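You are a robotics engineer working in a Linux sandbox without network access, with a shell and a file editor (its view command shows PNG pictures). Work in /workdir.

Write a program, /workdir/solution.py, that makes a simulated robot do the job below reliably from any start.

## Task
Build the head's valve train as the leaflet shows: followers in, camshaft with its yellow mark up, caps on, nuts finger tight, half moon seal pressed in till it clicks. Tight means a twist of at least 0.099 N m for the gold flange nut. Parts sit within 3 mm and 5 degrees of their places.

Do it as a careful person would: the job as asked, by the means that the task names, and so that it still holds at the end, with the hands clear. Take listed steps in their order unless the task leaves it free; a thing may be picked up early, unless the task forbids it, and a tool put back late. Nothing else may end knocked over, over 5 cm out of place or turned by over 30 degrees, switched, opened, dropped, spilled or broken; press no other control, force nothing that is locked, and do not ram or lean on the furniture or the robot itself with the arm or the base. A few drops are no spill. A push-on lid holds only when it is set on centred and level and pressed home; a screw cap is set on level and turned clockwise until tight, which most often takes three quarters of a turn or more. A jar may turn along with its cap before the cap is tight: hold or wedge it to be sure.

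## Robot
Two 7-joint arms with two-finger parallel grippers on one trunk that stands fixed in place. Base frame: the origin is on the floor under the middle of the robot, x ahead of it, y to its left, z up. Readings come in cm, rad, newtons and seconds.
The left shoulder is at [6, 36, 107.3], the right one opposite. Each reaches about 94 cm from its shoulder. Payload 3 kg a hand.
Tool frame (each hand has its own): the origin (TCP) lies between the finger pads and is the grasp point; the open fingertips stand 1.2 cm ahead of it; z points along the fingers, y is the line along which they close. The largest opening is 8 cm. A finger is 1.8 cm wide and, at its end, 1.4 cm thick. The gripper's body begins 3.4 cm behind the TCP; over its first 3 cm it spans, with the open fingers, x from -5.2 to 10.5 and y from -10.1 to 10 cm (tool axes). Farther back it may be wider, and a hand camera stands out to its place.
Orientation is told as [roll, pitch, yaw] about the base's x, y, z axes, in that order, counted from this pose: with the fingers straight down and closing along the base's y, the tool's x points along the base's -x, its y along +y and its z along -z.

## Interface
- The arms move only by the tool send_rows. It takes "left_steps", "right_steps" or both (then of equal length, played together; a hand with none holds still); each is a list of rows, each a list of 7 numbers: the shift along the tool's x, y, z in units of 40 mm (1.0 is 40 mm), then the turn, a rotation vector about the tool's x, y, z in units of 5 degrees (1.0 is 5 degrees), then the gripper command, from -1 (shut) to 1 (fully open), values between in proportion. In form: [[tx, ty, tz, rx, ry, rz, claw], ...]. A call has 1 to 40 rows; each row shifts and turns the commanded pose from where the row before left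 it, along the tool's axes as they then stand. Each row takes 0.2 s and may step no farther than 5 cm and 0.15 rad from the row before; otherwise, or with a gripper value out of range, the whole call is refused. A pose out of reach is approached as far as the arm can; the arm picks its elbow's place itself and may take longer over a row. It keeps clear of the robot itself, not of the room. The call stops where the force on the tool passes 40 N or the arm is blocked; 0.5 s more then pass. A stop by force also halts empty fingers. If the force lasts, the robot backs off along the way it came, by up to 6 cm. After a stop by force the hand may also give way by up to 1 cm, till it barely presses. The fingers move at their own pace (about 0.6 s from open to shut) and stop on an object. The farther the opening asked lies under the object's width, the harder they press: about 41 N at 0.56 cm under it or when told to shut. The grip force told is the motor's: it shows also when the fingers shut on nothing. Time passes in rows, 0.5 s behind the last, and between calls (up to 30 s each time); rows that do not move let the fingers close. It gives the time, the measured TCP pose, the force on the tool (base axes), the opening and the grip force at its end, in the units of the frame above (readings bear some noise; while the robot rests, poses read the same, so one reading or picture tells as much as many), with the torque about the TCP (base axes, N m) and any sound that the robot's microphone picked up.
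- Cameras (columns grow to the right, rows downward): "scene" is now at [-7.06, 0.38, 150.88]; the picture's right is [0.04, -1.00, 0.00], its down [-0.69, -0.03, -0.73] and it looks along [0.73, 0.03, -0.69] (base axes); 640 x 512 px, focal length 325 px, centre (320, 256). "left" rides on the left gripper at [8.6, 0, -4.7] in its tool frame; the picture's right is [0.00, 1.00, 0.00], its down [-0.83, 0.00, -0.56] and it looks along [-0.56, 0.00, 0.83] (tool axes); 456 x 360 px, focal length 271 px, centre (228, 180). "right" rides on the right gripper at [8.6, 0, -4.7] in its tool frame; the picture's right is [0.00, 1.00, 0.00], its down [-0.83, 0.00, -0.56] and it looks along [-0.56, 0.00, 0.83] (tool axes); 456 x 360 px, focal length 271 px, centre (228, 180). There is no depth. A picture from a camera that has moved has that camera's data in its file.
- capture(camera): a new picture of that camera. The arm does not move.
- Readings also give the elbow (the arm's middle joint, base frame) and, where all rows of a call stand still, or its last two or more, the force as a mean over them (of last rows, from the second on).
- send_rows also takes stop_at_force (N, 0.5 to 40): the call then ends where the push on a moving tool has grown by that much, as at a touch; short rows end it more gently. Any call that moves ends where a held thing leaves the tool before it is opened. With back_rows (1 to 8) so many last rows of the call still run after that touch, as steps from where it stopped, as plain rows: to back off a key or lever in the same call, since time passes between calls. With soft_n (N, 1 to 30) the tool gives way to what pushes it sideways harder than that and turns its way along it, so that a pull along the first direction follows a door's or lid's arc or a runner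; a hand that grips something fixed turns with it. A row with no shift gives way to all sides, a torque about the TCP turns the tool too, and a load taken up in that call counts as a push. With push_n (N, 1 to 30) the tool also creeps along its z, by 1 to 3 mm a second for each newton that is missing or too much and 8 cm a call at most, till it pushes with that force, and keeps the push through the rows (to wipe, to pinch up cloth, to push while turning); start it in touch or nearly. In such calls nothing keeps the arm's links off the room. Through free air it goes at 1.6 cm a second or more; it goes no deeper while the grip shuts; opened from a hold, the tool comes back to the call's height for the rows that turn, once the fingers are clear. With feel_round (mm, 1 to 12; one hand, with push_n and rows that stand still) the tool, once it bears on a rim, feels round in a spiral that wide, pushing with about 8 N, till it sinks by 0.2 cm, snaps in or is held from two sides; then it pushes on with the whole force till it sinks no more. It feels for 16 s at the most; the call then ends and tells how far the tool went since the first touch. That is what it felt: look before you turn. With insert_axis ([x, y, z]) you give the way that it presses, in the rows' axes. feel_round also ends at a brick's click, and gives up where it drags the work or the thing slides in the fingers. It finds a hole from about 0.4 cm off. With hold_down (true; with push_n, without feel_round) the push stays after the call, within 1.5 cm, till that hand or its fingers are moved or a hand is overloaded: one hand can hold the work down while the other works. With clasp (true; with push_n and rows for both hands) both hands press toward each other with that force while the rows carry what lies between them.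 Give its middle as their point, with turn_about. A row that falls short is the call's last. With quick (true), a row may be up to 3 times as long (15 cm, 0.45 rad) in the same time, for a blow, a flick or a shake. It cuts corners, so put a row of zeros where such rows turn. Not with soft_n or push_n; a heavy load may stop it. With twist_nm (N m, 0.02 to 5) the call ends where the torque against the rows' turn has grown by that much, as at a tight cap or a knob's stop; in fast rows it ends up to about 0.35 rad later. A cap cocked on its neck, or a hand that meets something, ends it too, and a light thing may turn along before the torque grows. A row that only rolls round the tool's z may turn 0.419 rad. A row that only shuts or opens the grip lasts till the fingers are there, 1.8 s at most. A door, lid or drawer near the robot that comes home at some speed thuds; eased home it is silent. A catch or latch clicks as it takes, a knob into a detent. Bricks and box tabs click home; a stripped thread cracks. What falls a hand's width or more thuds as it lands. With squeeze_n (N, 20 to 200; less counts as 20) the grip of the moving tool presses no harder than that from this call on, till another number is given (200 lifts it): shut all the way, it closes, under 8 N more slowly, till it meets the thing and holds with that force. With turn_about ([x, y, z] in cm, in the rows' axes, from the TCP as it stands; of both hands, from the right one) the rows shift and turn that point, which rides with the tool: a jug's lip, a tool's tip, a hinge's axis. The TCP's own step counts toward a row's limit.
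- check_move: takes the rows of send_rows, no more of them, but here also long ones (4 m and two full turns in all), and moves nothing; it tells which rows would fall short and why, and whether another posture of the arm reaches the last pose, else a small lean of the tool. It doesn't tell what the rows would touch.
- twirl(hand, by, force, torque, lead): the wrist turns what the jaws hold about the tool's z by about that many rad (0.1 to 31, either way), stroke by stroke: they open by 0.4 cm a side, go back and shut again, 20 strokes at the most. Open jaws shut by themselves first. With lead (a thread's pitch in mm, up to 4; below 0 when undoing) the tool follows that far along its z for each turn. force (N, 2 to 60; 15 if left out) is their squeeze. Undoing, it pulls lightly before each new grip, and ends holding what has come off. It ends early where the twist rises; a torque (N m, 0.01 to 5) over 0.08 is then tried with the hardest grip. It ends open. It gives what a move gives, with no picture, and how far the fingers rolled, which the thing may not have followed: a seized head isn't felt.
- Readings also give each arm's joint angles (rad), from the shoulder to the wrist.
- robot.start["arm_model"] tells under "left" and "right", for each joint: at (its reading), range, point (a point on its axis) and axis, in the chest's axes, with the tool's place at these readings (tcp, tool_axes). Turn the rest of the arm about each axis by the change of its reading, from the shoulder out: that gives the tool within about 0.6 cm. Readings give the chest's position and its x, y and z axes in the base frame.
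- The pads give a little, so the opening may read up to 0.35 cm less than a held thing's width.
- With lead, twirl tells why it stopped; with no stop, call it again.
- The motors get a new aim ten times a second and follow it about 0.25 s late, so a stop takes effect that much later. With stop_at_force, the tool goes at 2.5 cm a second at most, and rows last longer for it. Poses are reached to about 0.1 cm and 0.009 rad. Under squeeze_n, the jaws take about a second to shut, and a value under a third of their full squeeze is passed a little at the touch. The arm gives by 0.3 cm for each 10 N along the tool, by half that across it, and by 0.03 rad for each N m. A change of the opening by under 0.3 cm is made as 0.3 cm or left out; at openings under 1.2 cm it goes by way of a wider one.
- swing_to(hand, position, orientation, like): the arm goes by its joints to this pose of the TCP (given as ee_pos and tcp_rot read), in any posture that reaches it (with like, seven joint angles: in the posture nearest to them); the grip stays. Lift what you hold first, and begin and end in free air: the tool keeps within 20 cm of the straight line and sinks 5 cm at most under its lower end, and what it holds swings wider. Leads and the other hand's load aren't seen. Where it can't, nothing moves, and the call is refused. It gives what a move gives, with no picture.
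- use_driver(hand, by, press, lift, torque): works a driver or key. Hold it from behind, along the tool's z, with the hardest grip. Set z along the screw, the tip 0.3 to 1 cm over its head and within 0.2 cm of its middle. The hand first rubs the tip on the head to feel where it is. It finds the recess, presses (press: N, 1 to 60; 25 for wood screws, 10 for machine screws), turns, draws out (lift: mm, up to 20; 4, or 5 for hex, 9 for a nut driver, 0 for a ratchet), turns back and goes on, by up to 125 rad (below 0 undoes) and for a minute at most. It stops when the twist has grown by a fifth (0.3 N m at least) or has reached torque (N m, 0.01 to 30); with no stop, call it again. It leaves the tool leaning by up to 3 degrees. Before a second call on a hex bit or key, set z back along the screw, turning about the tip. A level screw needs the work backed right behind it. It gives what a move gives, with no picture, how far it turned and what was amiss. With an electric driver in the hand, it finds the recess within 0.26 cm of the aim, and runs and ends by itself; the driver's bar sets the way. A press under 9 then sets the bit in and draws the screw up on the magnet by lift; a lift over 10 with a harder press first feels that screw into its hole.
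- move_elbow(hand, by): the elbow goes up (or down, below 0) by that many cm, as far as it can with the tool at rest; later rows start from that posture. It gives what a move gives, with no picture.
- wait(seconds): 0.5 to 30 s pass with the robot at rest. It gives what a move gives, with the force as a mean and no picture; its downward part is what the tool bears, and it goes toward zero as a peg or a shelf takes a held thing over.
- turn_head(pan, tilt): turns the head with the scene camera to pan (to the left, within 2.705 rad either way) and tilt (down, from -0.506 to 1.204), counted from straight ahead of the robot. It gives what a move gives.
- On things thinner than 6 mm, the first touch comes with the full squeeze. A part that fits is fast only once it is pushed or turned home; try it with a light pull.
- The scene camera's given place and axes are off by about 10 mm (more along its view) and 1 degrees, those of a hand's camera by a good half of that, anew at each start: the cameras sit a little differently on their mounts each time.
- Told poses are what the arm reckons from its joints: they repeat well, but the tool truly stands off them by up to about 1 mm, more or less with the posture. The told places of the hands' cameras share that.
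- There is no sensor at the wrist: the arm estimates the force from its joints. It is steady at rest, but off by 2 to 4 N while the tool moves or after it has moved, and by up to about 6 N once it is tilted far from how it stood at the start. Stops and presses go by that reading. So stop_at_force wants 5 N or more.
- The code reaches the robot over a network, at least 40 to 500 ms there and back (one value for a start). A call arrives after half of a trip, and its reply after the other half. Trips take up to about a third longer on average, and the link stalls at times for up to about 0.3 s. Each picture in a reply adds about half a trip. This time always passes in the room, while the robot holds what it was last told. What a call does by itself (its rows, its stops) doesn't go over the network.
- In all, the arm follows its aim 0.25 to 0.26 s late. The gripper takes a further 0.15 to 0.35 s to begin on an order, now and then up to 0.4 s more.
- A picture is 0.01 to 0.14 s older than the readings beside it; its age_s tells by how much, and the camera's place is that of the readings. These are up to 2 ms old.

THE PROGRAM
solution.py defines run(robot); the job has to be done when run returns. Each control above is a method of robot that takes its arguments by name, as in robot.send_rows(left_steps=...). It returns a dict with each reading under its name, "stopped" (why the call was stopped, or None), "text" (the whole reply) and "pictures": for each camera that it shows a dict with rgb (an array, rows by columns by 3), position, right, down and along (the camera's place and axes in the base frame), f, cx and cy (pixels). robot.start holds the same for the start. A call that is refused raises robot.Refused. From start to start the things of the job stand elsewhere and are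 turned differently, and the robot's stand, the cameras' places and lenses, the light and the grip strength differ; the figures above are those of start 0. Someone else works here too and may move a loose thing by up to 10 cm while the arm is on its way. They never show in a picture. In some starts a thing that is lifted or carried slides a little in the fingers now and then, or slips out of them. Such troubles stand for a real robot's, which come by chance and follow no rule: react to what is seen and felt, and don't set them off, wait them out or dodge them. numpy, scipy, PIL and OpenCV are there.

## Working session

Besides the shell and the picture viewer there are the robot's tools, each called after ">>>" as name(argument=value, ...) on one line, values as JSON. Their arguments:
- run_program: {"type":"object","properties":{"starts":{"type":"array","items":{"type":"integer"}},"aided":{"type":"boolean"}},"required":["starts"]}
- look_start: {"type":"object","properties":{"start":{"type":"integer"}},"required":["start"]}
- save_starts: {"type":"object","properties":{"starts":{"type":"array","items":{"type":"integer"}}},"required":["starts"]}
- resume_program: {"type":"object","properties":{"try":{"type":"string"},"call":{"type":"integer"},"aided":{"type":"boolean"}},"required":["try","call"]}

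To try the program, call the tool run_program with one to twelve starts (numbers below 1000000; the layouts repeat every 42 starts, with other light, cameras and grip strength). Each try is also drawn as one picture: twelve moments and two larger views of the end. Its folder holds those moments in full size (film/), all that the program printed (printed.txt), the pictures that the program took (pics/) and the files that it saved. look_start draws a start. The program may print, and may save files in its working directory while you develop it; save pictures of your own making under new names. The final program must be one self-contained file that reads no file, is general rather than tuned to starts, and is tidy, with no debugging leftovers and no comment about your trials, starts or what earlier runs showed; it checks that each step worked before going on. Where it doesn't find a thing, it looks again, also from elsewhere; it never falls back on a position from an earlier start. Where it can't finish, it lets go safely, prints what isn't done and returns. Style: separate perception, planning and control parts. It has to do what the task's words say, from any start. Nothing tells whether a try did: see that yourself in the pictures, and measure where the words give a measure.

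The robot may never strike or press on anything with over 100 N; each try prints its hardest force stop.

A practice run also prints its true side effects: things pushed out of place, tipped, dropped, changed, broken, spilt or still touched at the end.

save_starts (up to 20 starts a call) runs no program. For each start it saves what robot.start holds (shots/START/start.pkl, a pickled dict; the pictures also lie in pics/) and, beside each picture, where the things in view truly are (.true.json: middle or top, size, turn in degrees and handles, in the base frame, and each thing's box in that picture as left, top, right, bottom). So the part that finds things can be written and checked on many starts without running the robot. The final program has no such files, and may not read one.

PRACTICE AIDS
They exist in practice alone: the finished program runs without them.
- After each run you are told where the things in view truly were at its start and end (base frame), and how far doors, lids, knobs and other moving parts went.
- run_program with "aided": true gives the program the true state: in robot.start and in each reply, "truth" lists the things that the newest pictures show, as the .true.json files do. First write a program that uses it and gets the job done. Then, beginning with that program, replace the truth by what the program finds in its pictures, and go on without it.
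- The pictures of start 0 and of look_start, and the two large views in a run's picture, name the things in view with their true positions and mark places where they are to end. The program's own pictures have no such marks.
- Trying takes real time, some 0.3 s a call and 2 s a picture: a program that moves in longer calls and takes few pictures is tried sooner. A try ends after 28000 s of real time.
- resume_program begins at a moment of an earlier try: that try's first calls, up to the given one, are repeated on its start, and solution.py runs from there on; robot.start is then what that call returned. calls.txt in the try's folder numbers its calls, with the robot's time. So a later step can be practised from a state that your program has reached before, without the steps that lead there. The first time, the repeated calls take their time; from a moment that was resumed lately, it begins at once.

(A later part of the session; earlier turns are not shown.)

>>> run_program(starts=[103,104,105,106,107,108,109,110,111,112,113,114], aided=true)

```text
start 103: the program ran to its end; ended at 2352 s after 810 calls; force stops 1, the hardest at 40 N; side effects: none; picture: runs/043_start103/film.png
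truly, at the start (base frame, cm): cam follower middle [66.1, 25.4, 74.3], turned -92.0 degrees; cam follower middle [65.9, 19.2, 74.3], turned -92.0 degrees; cam follower middle [72.1, 25.2, 74.3], turned -92.0 degrees; cam follower middle [71.9, 19.0, 74.3], turned -92.0 degrees; cam follower middle [78.1, 24.9, 74.3], turned -92.0 degrees; cam follower middle [77.9, 18.8, 74.3], turned -92.0 degrees; new camshaft middle [63.9, -1.2, 76.2], turned -92.0 degrees; cam cap middle [69.6, -27.5, 73.8], turned 5.0 degrees; cam cap middle [74.2, -27.1, 73.8], turned 5.0 degrees; cam cap middle [78.8, -26.7, 73.8], turned 5.0 degrees; gold flange nut middle [60.1, -23.7, 73.3], turned -85.0 degrees; gold flange nut middle [60.5, -28.2, 73.3], turned -85.0 degrees; gold flange nut middle [60.8, -32.7, 73.3], turned -85.0 degrees; gold flange nut middle [64.7, -23.4, 73.3], turned -85.0 degrees; gold flange nut middle [65.0, -27.8, 73.3], turned -85.0 degrees; gold flange nut middle [65.4, -32.3, 73.3], turned -85.0 degrees
truly, at the end (base frame, cm): cam follower middle [79.5, 11.3, 81.0], turned 67.0 degrees; new camshaft middle [79.5, -2.3, 84.0], turned -90.0 degrees; cam cap middle [79.5, -1.0, 85.1], turned -89.0 degrees; cam cap middle [79.5, -10.6, 85.1], turned -90.0 degrees; cam cap middle [79.5, 8.7, 85.1], turned -90.0 degrees; half moon seal middle [79.5, 14.2, 83.2], turned 90.0 degrees; black boot middle [62.3, -49.5, 74.6], turned -90.0 degrees
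[580] the left arm was stopped on its way: stopped in row 3 (left hand): the force on the tool passed its limit at 40 N (the readings are from after the stop); the commanded pose is now the measured one
[588] the follower has not gone down into its seat

start 104: the program ran to its end; ended at 1931 s after 690 calls; force stops 0; side effects: none; picture: runs/043_start104/film.png
truly, at the start (base frame, cm): cam follower middle [72.1, 6.0, 74.3], turned -92.0 degrees; cam follower middle [71.9, -0.2, 74.3], turned -92.0 degrees; cam follower middle [78.1, 5.7, 74.3], turned -92.0 degrees; cam follower middle [77.9, -0.5, 74.3], turned -92.0 degrees; cam follower middle [84.1, 5.5, 74.3], turned -92.0 degrees; cam follower middle [83.9, -0.7, 74.3], turned -92.0 degrees; new camshaft middle [64.7, -20.8, 76.2], turned -95.0 degrees; cam cap middle [73.2, -45.2, 73.8], turned -3.0 degrees; cam cap middle [77.8, -45.4, 73.8], turned -3.0 degrees; cam cap middle [82.4, -45.6, 73.8], turned -3.0 degrees; gold flange nut middle [64.2, -40.3, 73.3], turned -93.0 degrees; gold flange nut middle [64.0, -44.8, 73.3], turned -93.0 degrees; gold flange nut middle [63.8, -49.2, 73.3], turned -93.0 degrees; gold flange nut middle [68.8, -40.5, 73.3], turned -93.0 degrees; gold flange nut middle [68.6, -45.0, 73.3], turned -93.0 degrees; gold flange nut middle [68.4, -49.5, 73.3], turned -93.0 degrees
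truly, at the end (base frame, cm): cam follower middle [79.5, -33.3, 81.0], turned -79.0 degrees; cam follower middle [79.5, -8.7, 81.0], turned 157.0 degrees; new camshaft middle [79.5, -22.3, 84.0], turned -90.0 degrees; cam cap middle [79.5, -21.0, 85.1], turned -89.0 degrees; cam cap middle [79.5, -11.3, 85.1], turned -90.0 degrees; cam cap middle [79.5, -30.6, 85.1], turned -90.0 degrees; gold flange nut middle [81.9, -30.6, 86.6], turned -101.0 degrees; black boot middle [62.3, -69.5, 74.6], turned -90.0 degrees; black boot middle [62.3, -65.7, 74.6], turned -90.0 degrees; black boot middle [62.3, -61.9, 74.6], turned -90.0 degrees; red boot middle [62.3, -58.1, 74.6], turned -90.0 degrees; blue ignition lead middle [77.6, -68.4, 73.8]; blue ignition lead middle [77.6, -64.6, 73.8]; blue ignition lead middle [77.6, -60.8, 73.8]

start 105: the program ran to its end; ended at 3768 s after 1064 calls; force stops 0; side effects: none; picture: runs/043_start105/film.png
truly, at the start (base frame, cm): cam follower middle [62.8, 26.4, 74.3], turned -89.0 degrees; cam follower middle [63.0, 20.2, 74.3], turned -89.0 degrees; cam follower middle [68.8, 26.5, 74.3], turned -89.0 degrees; cam follower middle [69.0, 20.4, 74.3], turned -89.0 degrees; cam follower middle [74.8, 26.7, 74.3], turned -89.0 degrees; cam follower middle [75.0, 20.5, 74.3], turned -89.0 degrees; new camshaft middle [63.6, -1.4, 76.2], turned -82.0 degrees; cam cap middle [74.1, -26.3, 73.8], turned 2.0 degrees; cam cap middle [78.7, -26.1, 73.8], turned 2.0 degrees; cam cap middle [83.3, -26.0, 73.8], turned 2.0 degrees; gold flange nut middle [64.8, -22.1, 73.3], turned -88.0 degrees; gold flange nut middle [64.9, -26.6, 73.3], turned -88.0 degrees; gold flange nut middle [65.1, -31.1,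 73.3], turned -88.0 degrees; gold flange nut middle [69.4, -22.0, 73.3], turned -88.0 degrees; gold flange nut middle [69.5, -26.5, 73.3], turned -88.0 degrees; gold flange nut middle [69.7, -30.9, 73.3], turned -88.0 degrees
truly, at the end (base frame, cm): cam follower middle [79.5, -3.7, 81.0], turned -98.0 degrees; cam follower middle [79.5, -13.3, 81.0], turned -46.0 degrees; cam follower middle [79.5, 5.9, 81.0], turned -99.0 degrees; cam follower middle [79.5, -7.9, 81.0], turned 145.0 degrees; cam follower middle [79.5, 11.3, 81.0], turned 136.0 degrees; cam follower middle [79.5, 1.7, 81.0], turned -96.0 degrees; new camshaft middle [79.5, -2.3, 84.0], turned -90.0 degrees; cam cap middle [79.5, -1.0, 85.1], turned -89.0 degrees; cam cap middle [79.5, 8.6, 85.1], turned -89.0 degrees; cam cap middle [79.5, -10.6, 85.1], turned -89.0 degrees; half moon seal middle [65.7, -22.3, 73.6], turned 152.0 degrees; black boot middle [62.3, -49.5, 74.6], turned -90.0 degrees
[2285] the fingers did not get the seal properly
[2372] the seal is not where it was
[2476] the fingers did not get the seal properly
[2824] no way to bring the seal to its place
[2863] no way to bring the seal to its place
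[2902] no way to bring the seal to its place
[2942] no way to bring the seal to its place
[2984] no way to bring the seal to its place
[3025] no way to bring the seal to its place
[3114] no way to bring the seal to its place
[3154] no way to bring the seal to its place
[3194] no way to bring the seal to its place
[3236] no way to bring the seal to its place
[3276] no way to bring the seal to its place
[3318] no way to bring the seal to its place
[3363] no way to bring the seal to its place
[3408] no way to bring the seal to its place
[3450] no way to bring the seal to its place
[3493] no way to bring the seal to its place
[3539] no way to bring the seal to its place
[3585] no way to bring the seal to its place
[3673] the fingers did not get the seal properly
[3690] no way to bring the seal to its place
[3735] stopped: gave up on a seal
[3768] not done: 1 x seal

start 106: the program ran to its end; ended at 2321 s after 804 calls; force stops 1, the hardest at 40 N; side effects: none; picture: runs/043_start106/film.png
truly, at the start (base frame, cm): cam follower middle [63.1, 25.1, 74.3], turned -86.0 degrees; cam follower middle [63.6, 18.9, 74.3], turned -86.0 degrees; cam follower middle [69.1, 25.5, 74.3], turned -86.0 degrees; cam follower middle [69.6, 19.3, 74.3], turned -86.0 degrees; cam follower middle [75.1, 25.9, 74.3], turned -86.0 degrees; cam follower middle [75.6, 19.8, 74.3], turned -86.0 degrees; new camshaft middle [63.9, -2.6, 76.2], turned -87.0 degrees; cam cap middle [71.4, -27.6, 73.8], turned -1.0 degrees; cam cap middle [76.0, -27.7, 73.8], turned -1.0 degrees; cam cap middle [80.6, -27.8, 73.8], turned -1.0 degrees; gold flange nut middle [62.3, -23.0, 73.3], turned -91.0 degrees; gold flange nut middle [62.2, -27.5, 73.3], turned -91.0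 degrees; gold flange nut middle [62.1, -32.0, 73.3], turned -91.0 degrees; gold flange nut middle [66.9, -23.0, 73.3], turned -91.0 degrees; gold flange nut middle [66.8, -27.5, 73.3], turned -91.0 degrees; gold flange nut middle [66.7, -32.0, 73.3], turned -91.0 degrees
truly, at the end (base frame, cm): cam follower middle [79.5, 1.7, 81.0], turned -91.0 degrees; cam follower middle [79.5, 5.9, 81.0], turned -115.0 degrees; cam follower middle [79.5, 11.3, 81.0], turned -124.0 degrees; new camshaft middle [79.5, -2.3, 84.0], turned -90.0 degrees; cam cap middle [79.5, -1.0, 85.1], turned -90.0 degrees; cam cap middle [79.5, 8.6, 85.1], turned -90.0 degrees; cam cap middle [79.5, -10.5, 85.1], turned -90.0 degrees; gold flange nut middle [81.9, -1.0, 86.6], turned 30.0 degrees; gold flange nut middle [81.9, 8.6, 86.6], turned -104.0 degrees; gold flange nut middle [77.1, 8.6, 86.6], turned 24.0 degrees; gold flange nut middle [77.1, -1.0, 86.6], turned -153.0 degrees; half moon seal middle [79.5, 14.2, 83.2], turned 91.0 degrees; black boot middle [62.3, -49.5, 74.6], turned -90.0 degrees
[708] the part left the fingers
[857] the part left the fingers
[1955] the nut is not in the fingers

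start 107: the program ran to its end; ended at 2338 s after 760 calls; force stops 1, the hardest at 40 N; side effects: none; picture: runs/043_start107/film.png
truly, at the start (base frame, cm): cam follower middle [64.8, 26.5, 74.3], turned -91.0 degrees; cam follower middle [64.7, 20.3, 74.3], turned -91.0 degrees; cam follower middle [70.8, 26.4, 74.3], turned -91.0 degrees; cam follower middle [70.7, 20.2, 74.3], turned -91.0 degrees; cam follower middle [76.8, 26.3, 74.3], turned -91.0 degrees; cam follower middle [76.7, 20.1, 74.3], turned -91.0 degrees; new camshaft middle [64.4, 0.2, 76.2], turned -89.0 degrees; cam cap middle [72.7, -26.6, 73.8], turned 4.0 degrees; cam cap middle [77.3, -26.3, 73.8], turned 4.0 degrees; cam cap middle [81.9, -25.9, 73.8], turned 4.0 degrees; gold flange nut middle [63.2, -22.8, 73.3], turned -86.0 degrees; gold flange nut middle [63.6, -27.3, 73.3], turned -86.0 degrees; gold flange nut middle [63.9, -31.8, 73.3], turned -86.0 degrees; gold flange nut middle [67.8, -22.5, 73.3], turned -86.0 degrees; gold flange nut middle [68.2, -27.0, 73.3], turned -86.0 degrees; gold flange nut middle [68.5, -31.5, 73.3], turned -86.0 degrees
truly, at the end (base frame, cm): cam follower middle [79.5, 11.3, 81.0], turned -118.0 degrees; new camshaft middle [79.5, -2.3, 84.0], turned -90.0 degrees; cam cap middle [79.5, -1.0, 85.1], turned -90.0 degrees; cam cap middle [79.5, 8.6, 85.1], turned -90.0 degrees; cam cap middle [79.5, -10.6, 85.1], turned -90.0 degrees; gold flange nut middle [77.1, 8.6, 86.6], turned -95.0 degrees; gold flange nut middle [81.9, 8.6, 86.6], turned -106.0 degrees; half moon seal middle [79.5, 14.2, 83.2], turned -89.0 degrees; black boot middle [62.3, -49.5, 74.6], turned -90.0 degrees
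[819] the part left the fingers

start 108: the program ran to its end; ended at 2468 s after 836 calls; force stops 0; side effects: none; picture: runs/043_start108/film.png
truly, at the start (base frame, cm): cam follower middle [67.5, 25.9, 74.3], turned -86.0 degrees; cam follower middle [68.0, 19.7, 74.3], turned -86.0 degrees; cam follower middle [73.5, 26.3, 74.3], turned -86.0 degrees; cam follower middle [74.0, 20.1, 74.3], turned -86.0 degrees; cam follower middle [79.5, 26.7, 74.3], turned -86.0 degrees; cam follower middle [79.9, 20.6, 74.3], turned -86.0 degrees; new camshaft middle [61.6, -0.5, 76.2], turned -89.0 degrees; cam cap middle [69.3, -28.8, 73.8], turned 0.0 degrees; cam cap middle [73.9, -28.8, 73.8], turned 0.0 degrees; cam cap middle [78.5, -28.8, 73.8], turned 0.0 degrees; gold flange nut middle [60.1, -24.2, 73.3], turned -90.0 degrees; gold flange nut middle [60.1, -28.7, 73.3], turned -90.0 degrees; gold flange nut middle [60.1, -33.2, 73.3], turned -90.0 degrees; gold flange nut middle [64.7, -24.2, 73.3], turned -90.0 degrees; gold flange nut middle [64.7, -28.7, 73.3], turned -90.0 degrees; gold flange nut middle [64.7, -33.2, 73.3], turned -90.0 degrees
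truly, at the end (base frame, cm): cam follower middle [79.5, -3.7, 81.0], turned -83.0 degrees; cam follower middle [79.5, 11.3, 81.0], turned 127.0 degrees; cam follower middle [79.5, 1.7, 81.0], turned -104.0 degrees; new camshaft middle [79.5, -2.3, 84.0], turned -90.0 degrees; cam cap middle [79.5, -1.0, 85.1], turned -91.0 degrees; cam cap middle [79.5, -10.5, 85.1], turned -90.0 degrees; cam cap middle [79.5, 8.6, 85.1], turned 91.0 degrees; gold flange nut middle [77.1, 8.6, 86.6], turned -97.0 degrees; gold flange nut middle [81.9, 8.6, 86.6], turned 30.0 degrees; half moon seal middle [79.5, 14.2, 83.2], turned 89.0 degrees; black boot middle [62.3, -49.5, 74.6], turned -90.0 degrees
[680] the cap is not where it was
[912] the part left the fingers

start 109: the program ran to its end; ended at 2294 s after 740 calls; force stops 1, the hardest at 40 N; side effects: none; picture: runs/043_start109/film.png
truly, at the start (base frame, cm): cam follower middle [68.0, 27.9, 74.3], turned -103.0 degrees; cam follower middle [66.7, 21.9, 74.3], turned -103.0 degrees; cam follower middle [73.9, 26.6, 74.3], turned -103.0 degrees; cam follower middle [72.5, 20.6, 74.3], turned -103.0 degrees; cam follower middle [79.7, 25.3, 74.3], turned -103.0 degrees; cam follower middle [78.4, 19.3, 74.3], turned -103.0 degrees; new camshaft middle [62.6, -1.2, 76.2], turned -90.0 degrees; cam cap middle [70.2, -25.9, 73.8], turned 1.0 degrees; cam cap middle [74.7, -25.8, 73.8], turned 1.0 degrees; cam cap middle [79.3, -25.7, 73.8], turned 1.0 degrees; gold flange nut middle [60.9, -21.6, 73.3], turned -89.0 degrees; gold flange nut middle [61.0, -26.1, 73.3], turned -89.0 degrees; gold flange nut middle [61.0, -30.6, 73.3], turned -89.0 degrees; gold flange nut middle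 [65.5, -21.5, 73.3], turned -89.0 degrees; gold flange nut middle [65.6, -26.0, 73.3], turned -89.0 degrees; gold flange nut middle [65.6, -30.5, 73.3], turned -89.0 degrees
truly, at the end (base frame, cm): cam follower middle [79.5, 11.3, 81.0], turned -130.0 degrees; new camshaft middle [79.5, -2.3, 84.0], turned -90.0 degrees; cam cap middle [79.5, 8.6, 85.1], turned -90.0 degrees; half moon seal middle [79.5, 14.2, 83.2], turned 91.0 degrees; black boot middle [62.3, -49.5, 74.6], turned -90.0 degrees

start 110: the program ran to its end; ended at 3011 s after 1045 calls; force stops 0; side effects: none; picture: runs/043_start110/film.png
truly, at the start (base frame, cm): cam follower middle [66.3, 26.3, 74.3], turned -91.0 degrees; cam follower middle [66.2, 20.1, 74.3], turned -91.0 degrees; cam follower middle [72.3, 26.2, 74.3], turned -91.0 degrees; cam follower middle [72.2, 20.0, 74.3], turned -91.0 degrees; cam follower middle [78.3, 26.0, 74.3], turned -91.0 degrees; cam follower middle [78.2, 19.8, 74.3], turned -91.0 degrees; new camshaft middle [65.5, 0.0, 76.2], turned -89.0 degrees; cam cap middle [72.8, -24.0, 73.8], turned 0.0 degrees; cam cap middle [77.4, -24.0, 73.8], turned 0.0 degrees; cam cap middle [82.0, -24.0, 73.8], turned 0.0 degrees; gold flange nut middle [63.6, -19.5, 73.3], turned -90.0 degrees; gold flange nut middle [63.6, -24.0, 73.3], turned -90.0 degrees; gold flange nut middle [63.6, -28.5, 73.3], turned -90.0 degrees; gold flange nut middle [68.2, -19.5, 73.3], turned -90.0 degrees; gold flange nut middle [68.2, -24.0, 73.3], turned -90.0 degrees; gold flange nut middle [68.2, -28.5, 73.3], turned -90.0 degrees
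truly, at the end (base frame, cm): cam follower middle [79.5, 11.3, 81.0], turned -92.0 degrees; new camshaft middle [79.5, -2.3, 84.0], turned -90.0 degrees; cam cap middle [79.5, -0.9, 85.1], turned -90.0 degrees; cam cap middle [79.5, 8.6, 85.1], turned -90.0 degrees; cam cap middle [79.5, -10.6, 85.1], turned -90.0 degrees; gold flange nut middle [81.9, 8.6, 87.3], turned -117.0 degrees; gold flange nut middle [77.1, 8.6, 86.6], turned 29.0 degrees; gold flange nut middle [68.2, -19.5, 73.3], turned -90.0 degrees; gold flange nut middle [81.9, -1.0, 86.6], turned 20.0 degrees; gold flange nut middle [77.1, -1.0, 86.6], turned -151.0 degrees; half moon seal middle [88.5, -24.0, 73.7], turned -90.0 degrees; black boot middle [62.3, -49.5, 74.6], turned -90.0 degrees
[268] something is in the way at the follower
[543] the part left the fingers
[1597] the part left the fingers
[1687] no way to bring the nut to its place
[1736] no way to bring the nut to its place
[2774] the fingers did not get the nut by its flats
[2784] the fingers did not get the nut by its flats
[2795] the fingers did not get the nut by its flats
[2805] the fingers did not get the nut by its flats
[2816] the fingers did not get the nut by its flats
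[2827] the fingers did not get the nut by its flats
[2837] the fingers did not get the nut by its flats
[2848] the fingers did not get the nut by its flats
[2858] the fingers did not get the nut by its flats
[2869] the fingers did not get the nut by its flats
[2879] the fingers did not get the nut by its flats
[2890] the fingers did not get the nut by its flats
[2900] the fingers did not get the nut by its flats
[2910] the fingers did not get the nut by its flats
[2921] the fingers did not get the nut by its flats
[2931] the fingers did not get the nut by its flats
[2942] the fingers did not get the nut by its flats
[2952] the fingers did not get the nut by its flats
[2962] the fingers did not get the nut by its flats
[2972] the fingers did not get the nut by its flats
[2983] the fingers did not get the nut by its flats
[2993] the fingers did not get the nut by its flats
[3004] the fingers did not get the nut by its flats
[3004] stopped: gave up on a nut
[3011] not done: 3 x nut
[3011] not done: 1 x seal

start 111: the program ran to its end; ended at 2559 s after 843 calls; force stops 1, the hardest at 43 N; side effects: none; picture: runs/043_start111/film.png
truly, at the start (base frame, cm): cam follower middle [62.9, 26.3, 74.3], turned -90.0 degrees; cam follower middle [62.9, 20.1, 74.3], turned -90.0 degrees; cam follower middle [68.9, 26.3, 74.3], turned -90.0 degrees; cam follower middle [68.9, 20.1, 74.3], turned -90.0 degrees; cam follower middle [74.9, 26.3, 74.3], turned -90.0 degrees; cam follower middle [74.9, 20.1, 74.3], turned -90.0 degrees; new camshaft middle [63.3, -0.3, 76.2], turned -85.0 degrees; cam cap middle [71.5, -26.4, 73.8], turned -5.0 degrees; cam cap middle [76.1, -26.9, 73.8], turned -5.0 degrees; cam cap middle [80.6, -27.3, 73.8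], turned -5.0 degrees; gold flange nut middle [62.7, -21.1, 73.3], turned -95.0 degrees; gold flange nut middle [62.3, -25.6, 73.3], turned -95.0 degrees; gold flange nut middle [61.9, -30.1, 73.3], turned -95.0 degrees; gold flange nut middle [67.3, -21.5, 73.3], turned -95.0 degrees; gold flange nut middle [66.9, -26.0, 73.3], turned -95.0 degrees; gold flange nut middle [66.5, -30.5, 73.3], turned -95.0 degrees
truly, at the end (base frame, cm): cam follower middle [79.5, 11.3, 81.0], turned -95.0 degrees; new camshaft middle [79.5, -2.4, 84.0], turned -90.0 degrees; cam cap middle [79.5, 8.6, 85.1], turned -90.0 degrees; cam cap middle [79.5, -10.6, 85.1], turned -90.0 degrees; gold flange nut middle [77.1, 8.6, 86.6], turned -38.0 degrees; gold flange nut middle [81.9, 8.6, 86.6], turned -108.0 degrees; half moon seal middle [79.5, 14.2, 83.2], turned 90.0 degrees; black boot middle [62.3, -49.5, 74.6], turned -90.0 degrees
[626] the part left the fingers

start 112: the program ran to its end; ended at 2516 s after 952 calls; force stops 0; side effects: none; picture: runs/043_start112/film.png
truly, at the start (base frame, cm): cam follower middle [68.3, 15.1, 74.3], turned -87.0 degrees; cam follower middle [68.6, 8.9, 74.3], turned -87.0 degrees; cam follower middle [74.3, 15.5, 74.3], turned -87.0 degrees; cam follower middle [74.6, 9.3, 74.3], turned -87.0 degrees; cam follower middle [80.3, 15.8, 74.3], turned -87.0 degrees; cam follower middle [80.6, 9.6, 74.3], turned -87.0 degrees; new camshaft middle [64.2, -11.7, 76.2], turned -89.0 degrees; cam cap middle [71.8, -37.4, 73.8], turned 1.0 degrees; cam cap middle [76.4, -37.3, 73.8], turned 1.0 degrees; cam cap middle [81.0, -37.3, 73.8], turned 1.0 degrees; gold flange nut middle [62.5, -33.1, 73.3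], turned -89.0 degrees; gold flange nut middle [62.6, -37.6, 73.3], turned -89.0 degrees; gold flange nut middle [62.7, -42.1, 73.3], turned -89.0 degrees; gold flange nut middle [67.1, -33.0, 73.3], turned -89.0 degrees; gold flange nut middle [67.2, -37.5, 73.3], turned -89.0 degrees; gold flange nut middle [67.3, -42.0, 73.3], turned -89.0 degrees
truly, at the end (base frame, cm): cam follower middle [79.5, -17.9, 81.0], turned 166.0 degrees; cam follower middle [79.5, -23.3, 81.0], turned 6.0 degrees; cam follower middle [79.5, -13.7, 81.0], turned -17.0 degrees; cam follower middle [79.5, -8.3, 81.0], turned 148.0 degrees; cam follower middle [79.5, -4.1, 81.0], turned 28.0 degrees; cam follower middle [79.5, 1.3, 81.0], turned -105.0 degrees; new camshaft middle [79.5, -12.3, 84.0], turned -90.0 degrees; cam cap middle [79.5, -1.4, 85.1], turned -90.0 degrees; cam cap middle [79.5, -11.0, 85.1], turned -90.0 degrees; cam cap middle [79.5, -20.6, 85.1], turned -90.0 degrees; gold flange nut middle [81.9, -1.4, 86.6], turned 21.0 degrees; gold flange nut middle [77.1, -1.4, 86.6], turned -150.0 degrees; half moon seal middle [79.5, 4.2, 83.2], turned 90.0 degrees; black boot middle [62.3, -59.5, 74.6], turned -90.0 degrees; black boot middle [62.3, -55.7, 74.6], turned -90.0 degrees; black boot middle [62.3, -51.9, 74.6], turned -90.0 degrees
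[266] the part left the fingers
[1105] the part left the fingers

start 113: the program ran to its end; ended at 2352 s after 744 calls; force stops 0; side effects: none; picture: runs/043_start113/film.png
truly, at the start (base frame, cm): cam follower middle [62.8, 27.9, 74.3], turned -96.0 degrees; cam follower middle [62.2, 21.7, 74.3], turned -96.0 degrees; cam follower middle [68.8, 27.3, 74.3], turned -96.0 degrees; cam follower middle [68.2, 21.1, 74.3], turned -96.0 degrees; cam follower middle [74.7, 26.7, 74.3], turned -96.0 degrees; cam follower middle [74.1, 20.5, 74.3], turned -96.0 degrees; new camshaft middle [62.2, -2.8, 76.2], turned -88.0 degrees; cam cap middle [72.0, -27.3, 73.8], turned -3.0 degrees; cam cap middle [76.6, -27.6, 73.8], turned -3.0 degrees; cam cap middle [81.2, -27.8, 73.8], turned -3.0 degrees; gold flange nut middle [63.0, -22.3, 73.3], turned -93.0 degrees; gold flange nut middle [62.8, -26.8, 73.3], turned -93.0 degrees; gold flange nut middle [62.5, -31.2, 73.3], turned -93.0 degrees; gold flange nut middle [67.6, -22.5, 73.3], turned -93.0 degrees; gold flange nut middle [67.4, -27.0, 73.3], turned -93.0 degrees; gold flange nut middle [67.1, -31.5, 73.3], turned -93.0 degrees
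truly, at the end (base frame, cm): cam follower middle [79.5, -3.7, 81.0], turned -48.0 degrees; cam follower middle [79.5, 11.3, 81.0], turned 123.0 degrees; new camshaft middle [79.5, -2.3, 84.0], turned -90.0 degrees; cam cap middle [79.5, -1.0, 85.1], turned -90.0 degrees; cam cap middle [79.5, -10.6, 85.1], turned -90.0 degrees; cam cap middle [79.5, 8.6, 85.1], turned -89.0 degrees; gold flange nut middle [77.1, 8.6, 86.6], turned 23.0 degrees; gold flange nut middle [81.9, 8.6, 86.6], turned 13.0 degrees; half moon seal middle [79.5, 14.2, 83.2], turned 89.0 degrees; black boot middle [62.3, -49.5, 74.6], turned -90.0 degrees

start 114: the program ran to its end; ended at 2138 s after 737 calls; force stops 0; side effects: none; picture: runs/043_start114/film.png
truly, at the start (base frame, cm): cam follower middle [67.2, 27.2, 74.3], turned -85.0 degrees; cam follower middle [67.8, 21.0, 74.3], turned -85.0 degrees; cam follower middle [73.2, 27.7, 74.3], turned -85.0 degrees; cam follower middle [73.7, 21.6, 74.3], turned -85.0 degrees; cam follower middle [79.1, 28.3, 74.3], turned -85.0 degrees; cam follower middle [79.7, 22.1, 74.3], turned -85.0 degrees; new camshaft middle [63.4, -0.4, 76.2], turned -86.0 degrees; cam cap middle [68.9, -25.3, 73.8], turned 0.0 degrees; cam cap middle [73.5, -25.3, 73.8], turned 0.0 degrees; cam cap middle [78.1, -25.3, 73.8], turned 0.0 degrees; gold flange nut middle [59.7, -20.9, 73.3], turned -90.0 degrees; gold flange nut middle [59.7, -25.4, 73.3], turned -90.0 degrees; gold flange nut middle [59.7, -29.9, 73.3], turned -90.0 degrees; gold flange nut middle [64.3, -20.9, 73.3], turned -90.0 degrees; gold flange nut middle [64.3, -25.4, 73.3], turned -90.0 degrees; gold flange nut middle [64.3, -29.9, 73.3], turned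 -90.0 degrees
truly, at the end (base frame, cm): cam follower middle [79.5, 11.3, 81.0], turned 121.0 degrees; new camshaft middle [79.5, -2.4, 84.0], turned -90.0 degrees; cam cap middle [79.5, -1.0, 85.1], turned -90.0 degrees; cam cap middle [79.5, -10.6, 85.1], turned -90.0 degrees; cam cap middle [79.5, 8.6, 85.1], turned -90.0 degrees; gold flange nut middle [77.1, 8.6, 86.6], turned -94.0 degrees; gold flange nut middle [81.9, 8.6, 86.6], turned -149.0 degrees; half moon seal middle [79.5, 14.2, 83.2], turned 89.0 degrees; black boot middle [62.3, -49.5, 74.6], turned -90.0 degrees
[770] the part left the fingers
```

```bash
cd /workdir; cat dev/lg.sh; dev/lg.sh 043_start105 2130 2830 190 | grep -v "likeness\|RACK\|newcomers" | head -120
```

```text
#!/bin/bash
# lg.sh RUN t0 t1 [width]
awk -v a=$2 -v b=$3 '{s=$0; gsub(/[\[\]]/," ",s); split(s,f," "); if (f[1]+0>=a && f[1]+0<=b) print}' /workdir/runs/$1/log.txt | sed 's/  */ /g; s/ q .*//; s/; the commanded pose.*//; s/ cpu .*//; s/follower/F/g; s/camshaft/CS/g; s/\(\.[0-9]\)[0-9]\+\([ |)]\)/\1\2/g; s/-0\.0\([ )]\)/0\1/g; s/\([ (]\)0\.0\([ )]\)/\10\2/g' | grep -v -e '> grasp' -e 'newcomers' | cut -c1-${4:-190}
[ 2134.3] #683 right 25 {} (2.4 -9.6 3.7 | 53.3 -9.5 -0.1) gap 1.2 F [2.0, -0.4, -0.5] T [-0.19, -0.07, 0.12] | 
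[ 2137.7] #684 right 13 {} (2.4 -9.6 3.7 | -36.9 -10.0 0) gap 1.2 F [0.3, -1.3, 0.5] T [-0.12, -0.13, 0.11] | 
[ 2144.4] #685 right 25 {} (2.4 -9.6 3.7 | 53.0 -10.0 -0.1) gap 1.2 F [-1.9, -1.0, 0.9] T [-0.16, 0.0, 0.04] | 
[ 2147.8] #686 right 13 {} (2.4 -9.5 3.7 | -36.7 -10.2 -0.1) gap 1.2 F [-2.2, -1.2, -0.2] T [0.01, -0.17, 0.07] | 
[ 2154.5] #687 right 25 {} (2.4 -9.6 3.7 | 53.2 -9.9 -0.2) gap 1.2 F [-0.8, 0.0, -0.3] T [-0.23, -0.13, 0.19] | 
[ 2157.9] #688 right 13 {} (2.4 -9.6 3.7 | -37.0 -9.9 0) gap 1.2 F [0.8, -0.2, 0.7] T [-0.08, -0.01, 0.11] | 
[ 2164.1] #689 right 25 {} (2.4 -9.6 3.7 | 53.2 -9.8 -0.2) gap 1.2 F [0.3, -1.1, -1.7] T [-0.05, -0.21, 0.22] | 
[ 2167.5] #690 right 13 {} (2.4 -9.6 3.6 | -37.1 -9.9 0) gap 1.2 F [3.7, 0.3, -0.6] T [-0.08, -0.13, 0.13] | 
[ 2174.3] #691 right 25 {} (2.3 -9.6 3.8 | 53.3 -10.0 -0.2) gap 1.1 F [0.5, -0.7, 0.9] T [-0.14, -0.02, 0.35] | 
[ 2177.7] #692 right 13 {} (2.3 -9.6 3.7 | -36.5 -9.9 -0.2) gap 1.3 F [0.5, 2.1, -1.1] T [-0.02, -0.14, 0.24] | 
[ 2183.9] #693 right 25 {} (2.3 -9.6 3.7 | 52.9 -9.9 -0.1) gap 1.2 F [0.2, -0.1, 0.2] T [-0.05, -0.03, 0.09] | 
[ 2187.3] #694 right 13 {} (2.3 -9.6 3.7 | -36.5 -10.1 0) gap 1.3 F [0.7, 3.1, -0.2] T [-0.03, -0.17, 0.3] | 
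[ 2188.9] #695 right 2 {} (2.3 -9.6 3.7 | -36.6 -10.2 0) gap 2.1 F [-0.4, 0.1, -0.2] T [-0.05, -0.2, 0.06] | 
[ 2190.4] #696 right 4 {} (2.3 -9.6 6.7 | -36.5 -10.2 0) gap 2.1 F [-0.7, 0.3, -0.6] T [-0.2, -0.22, 0.09] | 
[ 2190.4] SNAP 17 call 696
[ 2190.4] > fit seal (0 15.2 0 | 0 0.0 0)
[ 2190.4] > search seal
[ 2190.4] > survey [5, -26, -11.450]
[ 2197.2] look 98 right (-0.3 -16.8 5.3 | 120.0 41.9 0.2) true cap head [ 0 -9.6 1.01] tool [-7.3 -3.9 -0.81] yaw -89.0 tilt 0
[ 2197.2] < survey view98
[ 2197.2] < plan [seal(10.1 -24.9 -9.1 | 1.0 0 0.0), Leg[right take(10.1 -24.9 -8.5 | 1.0 -18.0 12.0) leave(-14.5 -21.2 -8.8 | 60.0 -18.0 12.0) last=False w=1.3 cost=11.67]]
[ 2197.2] > measure seal(10.1 -24.9 -9.1 | 1.0 0 0.0) Leg[right take(10.1 -24.9 -8.5 | 1.0 -18.0 12.0) leave(-14.5 -21.2 -8.8 | 60.0 -18.0 12.0) last=False w=1.3 cost=11.67]
[ 2204.5] look 99 right (6.4 -18.7 5.3 | 119.8 32.1 0) true cap head [ 0 -9.6 1.01] tool [-11.6 1.1 -2.22] yaw -89.0 tilt 0
[ 2211.1] look 100 right (10.1 -24.9 -4.9 | 0.9 -18.0 11.9) true seal head [ 10.2 -24.8 -10.39] tool [ 1.5 -0.9 5.09] yaw -88.0 tilt 0
[ 2211.1] < plan [seal(10.2 -24.7 -9.4 | 2.1 0 0.0), Leg[right take(10.2 -24.7 -8.8 | 176.1 18.0 -12.0) leave(-14.5 -21.2 -8.8 | 54.0 18.0 -12.0) last=False w=1.3 cost=12.43]]
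[ 2211.1] > move seal(10.2 -24.7 -9.4 | 2.1 0 0.0) Leg[right take(10.2 -24.7 -8.8 | 176.1 18.0 -12.0) leave(-14.5 -21.2 -8.8 | 54.0 18.0 -12.0) last=False w=1.3 cost=12.43]
[ 2225.3] #705 right 5 {'stop_at_force': 9} (10.3 -24.7 -8.8 | 176.1 18.0 -12.1) gap 2.5 F [0.5, -0.9, 1.3] | 
[ 2227.4] #706 right 3 {'squeeze_n': 25} (10.3 -24.7 -8.8 | 176.1 18.0 -12.1) gap 1.1 F [0.5, -0.8, 1.1] | 
[ 2227.4] < grasp (-0.2 0.1 0.5 | 177.7 18.8 -169.3)
[ 2227.4] look 101 right (10.3 -24.7 -8.8 | 176.1 18.0 -12.1) true seal head [ 10.2 -24.5 -10.19] tool [-0.4 0 1.31] yaw -89.0 tilt 16
[ 2227.4] < seen [(-0.1 0 0.3 | 177.7 18.1 -169.3), 0.163]
[ 2229.6] > set_down hold(-0.2 0.1 0.5 | 177.7 18.8 -169.3) (-14.5 -21.2 -9.3 | 60.0 0 0.0)
[ 2236.6] look 102 right (-14.5 -21.2 -6.6 | 53.9 17.9 -12.2) true seal head [-14.2 -21.4 -7.99] tool [-0.4 0 1.31] yaw 149.0 tilt 16
[ 2236.6] < seen [(-0.2 0 0.4 | 177.7 17.4 -169.3), 0.185]
[ 2236.6] < seen [(-0.1 0 0.3 | 177.7 18.9 -169.3), 0.212]
[ 2236.6] < seen [(-0.1 0 0.3 | 177.7 19.9 -169.4), 0.215]
[ 2241.5] #712 right 20 {'stop_at_force': 6} (-14.5 -21.2 -8.9 | 54.0 18.2 -11.8) gap 1.1 F [-0.5, 0.3, 1.2] | row 11 (right hand): TOUCH
[ 2244.7] < plan [seal(-14.5 -21.1 -9.5 | 59.9 0.1 0.2), Leg[left take(-14.6 -21.1 -8.7 | -30.0 -14.8 -0.1) leave(0 15.3 1.3 | -90.0 -15.0 0) last=True w=3.3 cost=0.99]]
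[ 2244.7] > measure seal(-14.5 -21.1 -9.5 | 59.9 0.1 0.2) Leg[left take(-14.6 -21.1 -8.7 | -30.0 -14.8 -0.1) leave(0 15.3 1.3 | -90.0 -15.0 0) last=True w=3.3 cost=0.99]
[ 2261.8] look 103 left (-20.7 -21.2 -4.2 | -179.7 32.2 0) true seal head [-13.8 -21.5 -10.52] tool [2.5 0.3 9.04] yaw 148.0 tilt 0
[ 2267.6] look 104 left (-14.5 -21.1 -5.3 | -30.1 -15.0 0) true seal head [-13.8 -21.5 -10.52] tool [ 0.4 0 5.22] yaw 148.0 tilt 0
[ 2267.6] < plan [seal(-15.9 -20.8 -10.5 | 91.2 0.1 0.2), Leg[left take(-16.1 -20.8 -9.8 | -178.7 14.8 0.1) leave(0 15.0 1.3 | -90.0 15.0 0) last=True w=3.3 cost=1.28]]
[ 2267.6] > move seal(-15.9 -20.8 -10.5 | 91.2 0.1 0.2) Leg[left take(-16.1 -20.8 -9.8 | -178.7 14.8 0.1) leave(0 15.0 1.3 | -90.0 15.0 0) last=True w=3.3 cost=1.28]
[ 2278.4] #723 left 5 {'stop_at_force': 9} (-16.1 -20.9 -9.7 | -178.8 14.5 0.3) gap 4.5 F [0.8, 0.8, 1.5] | 
[ 2281.4] #724 left 3 {'squeeze_n': 25} (-16.1 -20.9 -9.7 | -178.8 14.5 0.3) gap 0 F [0.7, 0.7, 1.5] | 
[ 2284.6] PRINT the fingers did not get the seal properly
[ 2284.6] > recover seal [-16.0 -20.8 -5.3 ] [[-15.9 -20.8 -11.43]]
[ 2284.6] > inspect seal [-15.9 -20.8 -11.43]
[ 2287.2] look 105 left (-23.3 -25.1 -2.3 | -150.1 42.1 0.3)
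[ 2304.7] look 106 right (-12.3 -27.1 -6.1 | -60.1 41.9 -0.1) true seal head [-14.0 -21.4 -10.49] tool [1.4 1.4 7.09] yaw 148.0 tilt 0
[ 2312.5] look 107 right (-19.6 -14.4 -6.1 | 120.0 41.9 -0.1) true seal head [-14.0 -21.4 -10.49] tool [ 3.7 -1.3 9.14] yaw 148.0 tilt 0
[ 2316.8] look 108 right (-18.7 -20.8 -2.8 | 179.9 5.3 0.1) true seal head [-14.0 -21.4 -10.49] tool [4. 0.5 8.04] yaw 148.0 tilt 0
[ 2321.1] look 109 right (-19.6 -14.5 -6.2 | 120.0 42.2 -0.1) true seal head [-14.0 -21.4 -10.49] tool [ 3.6 -1.4 9.05] yaw 148.0 tilt 0
[ 2321.1] < inspect [1.106, seal(-14.0 -21.3 -9.6 | 58.5 0 0.0)]
[ 2321.1] < plan [seal(-14.0 -21.3 -9.6 | 58.5 0 0.0), Leg[left take(-14.1 -21.3 -8.8 | -31.5 -15.0 0) leave(0 15.3 1.3 | -90.0 -15.0 0) last=True w=3.3 cost=1.97]]
[ 2321.1] > measure seal(-14.0 -21.3 -9.6 | 58.5 0 0.0) Leg[left take(-14.1 -21.3 -8.8 | -31.5 -15.0 0) leave(0 15.3 1.3 | -90.0 -15.0 0) last=True w=3.3 cost=1.97]
[ 2364.9] look 110 left (-20.3 -21.3 -4.1 | -179.8 31.9 0) true seal head [-13.7 -21.4 -10.52] tool [2.2 0.1 8.91] yaw 148.0 tilt 0
[ 2372.0] look 111 left (-14.1 -21.2 -5.3 | -31.4 -15.0 -0.2) true seal head [-13.7 -21.4 -10.52] tool [0.8 0 5.12] yaw 148.0 tilt 0
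[ 2372.0] PRINT the seal is not where it was
[ 2372.0] > recover seal [-14.1 -21.2 -5.35] [[-14.0 -21.3 -10.47]]
[ 2372.0] > inspect seal [-14.0 -21.3 -10.47]
[ 2389.6] look 112 right (-10.3 -27.6 -5.2 | -59.9 42.3 -0.1) true seal head [-14.0 -21.4 -10.49] tool [ 1.8 0 8.75] yaw 148.0 tilt 0
[ 2397.8] look 113 right (-17.6 -14.9 -5.2 | 119.9 42.0 0) true seal head [-14.0 -21.4 -10.49] tool [2.0 0 8.87] yaw 148.0 tilt 0
[ 2406.5] look 114 right (-14.0 -28.6 -5.2 | -90.3 41.9 -0.2) true seal head [-14.0 -21.4 -10.49] tool [1.9 0 8.71] yaw 148.0 tilt 0
[ 2409.3] look 115 right (-14.0 -24.1 -1.9 | -90.1 5.1 -0.1) true seal head [-14.0 -21.4 -10.49] tool [ 1.9 0 8.8 ] yaw 148.0 tilt 0
[ 2415.7] look 116 right (-11.6 -19.9 -1.9 | 30.0 4.7 -0.2) true seal head [-14.0 -21.4 -10.49] tool [ 2.0 0 8.78] yaw 148.0 tilt 0
[ 2415.7] < inspect [1.134, seal(-14.0 -21.4 -9.6 | 58.2 0 0.0)]
[ 2415.7] < plan [seal(-14.0 -21.4 -9.6 | 58.2 0 0.0), Leg[left take(-14.1 -21.3 -8.8 | -31.8 -15.0 0) leave(0 15.3 1.3 | -90.0 -15.0 0) last=True w=3.3 cost=1.98]]
[ 2415.7] > measure seal(-14.0 -21.4 -9.6 | 58.2 0 0.0) Leg[left take(-14.1 -21.3 -8.8 | -31.8 -15.0 0) leave(0 15.3 1.3 | -90.0 -15.0 0) last=True w=3.3 cost=1.98]
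[ 2455.7] look 117 left (-20.3 -21.3 -4.1 | -179.9 32.0 0) true seal head [-13.7 -21.4 -10.52] tool [2.2 0.1 8.89] yaw 148.0 tilt 0
[ 2462.5] look 118 left (-14.1 -21.3 -5.4 | -32.0 -14.8 0.3) true seal head [-13.7 -21.4 -10.52] tool [0.8 0 5.03] yaw 148.0 tilt 0
[ 2462.5] < plan [seal(-15.9 -20.8 -10.6 | 91.4 0 0.0), Leg[left take(-16.0 -20.8 -9.8 | 1.4 -15.0 0) leave(0 15.3 1.3 | -90.0 -15.0 0) last=True w=3.3 cost=1.50]]
[ 2462.5] > move seal(-15.9 -20.8 -10.6 | 91.4 0 0.0) Leg[left take(-16.0 -20.8 -9.8 | 1.4 -15.0 0) leave(0 15.3 1.3 | -90.0 -15.0 0) last=True w=3.3 cost=1.50]
[ 2469.9] #765 left 5 {'stop_at_force': 9} (-16.0 -20.8 -9.8 | 1.3 -15.0 -0.2) gap 4.5 F [0.0, 1.2, 2.9] | 
[ 2472.9] #766 left 3 {'squeeze_n': 25} (-16.0 -20.8 -9.8 | 1.2 -14.9 0.1) gap 0 F [0.0, 1.2, 0.8] | 
[ 2476.3] PRINT the fingers did not get the seal properly
[ 2476.3] > recover seal [-16.0 -20.9 -5.39] [[-15.9 -20.8 -11.49]]
[ 2476.3] > inspect seal [-15.9 -20.8 -11.49]
[ 2493.3] look 119 right (-12.1 -27.2 -6.3 | -60.0 41.9 0) true seal head [-13.9 -21.3 -10.49] tool [1.6 1.4 7.14] yaw 152.0 tilt 0
[ 2501.1] look 120 right (-19.5 -14.5 -6.2 | 119.7 41.9 -0.3) true seal head [-13.9 -21.3 -10.49] tool [ 3.6 -1.4 8.94] yaw 152.0 tilt 0
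[ 2519.2] look 121 left (-23.2 -25.1 -2.3 | -149.8 41.9 -0.1)
[ 2522.4] look 122 left (-18.6 -20.9 -2.8 | -180.0 5.0 0.2) true seal head [-13.6 -21.3 -10.52] tool [4.3 0.4 8.06] yaw 152.0 tilt 0
[ 2540.3] look 123 right (-19.5 -14.4 -6.2 | 120.2 42.0 0.2) true seal head [-13.9 -21.3 -10.49] tool [ 3.6 -1.4 9.02] yaw 152.0 tilt 0
[ 2540.3] < inspect [0.739, seal(-15.8 -20.8 -10.5 | 91.5 0 0.0)]
[ 2565.6] look 124 right (-13.9 -15.3 5.4 | 89.9 41.8 0.1)
[ 2565.6] > inspect seal [-18.1 -34.1 -10.5 ]
[ 2574.3] look 125 right (-18.1 -26.8 -5.3 | 89.9 41.8 0.1) true seal head [-13.9 -21.3 -10.49] tool [-7.5 -4.1 0.15] yaw 152.0 tilt 0
[ 2578.5] look 126 right (-10.7 -34.1 -5.2 | -0.2 42.1 -0.2)
[ 2582.1] look 127 right (-16.8 -31.7 -1.8 | 60.0 4.8 -0.2)
[ 2585.2] look 128 right (-18.1 -26.7 -5.3 | 89.9 42.1 -0.3) true seal head [-13.9 -21.3 -10.49] tool [-7.5 -4.1 0.22] yaw 152.0 tilt 0
[ 2588.1] look 129 right (-18.0 -31.3 -1.9 | 89.8 5.2 0.1)
[ 2588.1] < inspect [0.866, seal(-15.3 -30.7 -11.6 | 140.6 0 90.0)]
[ 2588.1] > inspect seal [-17.2 -12.8 -10.21]
[ 2614.0] look 130 right (-20.9 -6.4 -5.0 | 119.9 41.9 -0.2)
[ 2621.7] look 131 right (-17.2 -20.1 -5.0 | -90.0 41.9 -0.1) true seal head [-13.9 -21.3 -10.49] tool [-4.5 3.3 3.23] yaw 152.0 tilt 0
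[ 2638.8] look 132 left (-23.6 -16.4 -5.0 | -150.0 41.8 0)
[ 2641.7] look 133 left (-19.6 -14.1 -1.6 | -150.4 5.0 -0.2)
[ 2644.3] look 134 left (-20.0 -12.7 -1.6 | -179.8 5.3 0.2)
[ 2644.3] < inspect [0.368, seal(-15.7 -11.8 -9.6 | 7.8 0 0.0)]
[ 2644.3] > inspect seal [ 2.2 -20.9 -10.24]
[ 2681.2] look 135 right (2.1 -28.2 -5.0 | -89.9 42.0 0)
[ 2684.0] look 136 right (2.2 -25.7 -2.6 | -89.9 20.1 0)
[ 2687.4] look 137 right (2.8 -22.0 2.0 | -60.1 5.1 0) true F head [ 0 -12.3 -3.09] tool [9.3 2.3 5.96] yaw -46.0 tilt 0
[ 2691.5] look 138 right (2.2 -28.3 -5.0 | -89.9 42.0 0.2)
[ 2696.7] look 139 right (3.3 -21.6 2.1 | -30.0 5.1 -0.4) true F head [ 0 -12.3 -3.09] tool [7. 6.4 5.83] yaw -46.0 tilt 0
[ 2696.7] < inspect [0.526, seal(-0.7 -21.4 -8.4 | 90.4 0 0.0)]
[ 2696.7] > inspect seal [ -2.0 -21.0 -10.25]
[ 2724.8] look 140 right (-2.0 -28.3 -5.1 | -90.0 42.1 -0.2)
[ 2742.7] look 141 left (-9.4 -21.0 -5.1 | -180.0 41.8 0) true seal head [-13.6 -21.3 -10.52] tool [-6.6 0.3 1.24] yaw 152.0 tilt 0
[ 2744.7] look 142 left (-9.4 -21.0 -5.1 | -180.0 41.8 0) true seal head [-13.6 -21.3 -10.52] tool [-6.6 0.3 1.24] yaw 152.0 tilt 0
[ 2762.5] look 143 right (-1.4 -20.9 6.8 | 179.8 5.0 0.1)
[ 2771.3] look 144 right (-1.4 -22.1 1.9 | -59.8 5.2 0.2) true F head [ 0 -12.3 -3.09] tool [7.2 6.1 5.76] yaw -46.0 tilt 0
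[ 2771.3] < inspect [0.464, seal(-2.5 -18.0 -10.0 | 2.0 0 0.0)]
[ 2801.6] look 145 right (-3.9 -15.4 5.2 | 89.6 41.9 -0.2) true cap head [ 0 -9.6 1.01] tool [-7.1 -3.9 -0.66] yaw -89.0 tilt 0
[ 2801.6] > inspect seal [ 12.1 -27.1 -11.52]
[ 2812.9] look 146 right (8.3 -24.9 0 | 150.1 19.9 -0.1)
[ 2815.7] look 147 right (5.9 -23.4 3.7 | 150.2 32.2 0.2)
[ 2818.7] look 148 right (8.3 -24.9 0 | 149.9 19.9 0)
[ 2821.4] look 149 right (5.9 -23.5 3.8 | 149.8 32.0 -0.3)
[ 2824.4] look 150 right (8.3 -24.8 0 | 150.0 19.9 0.1)
```

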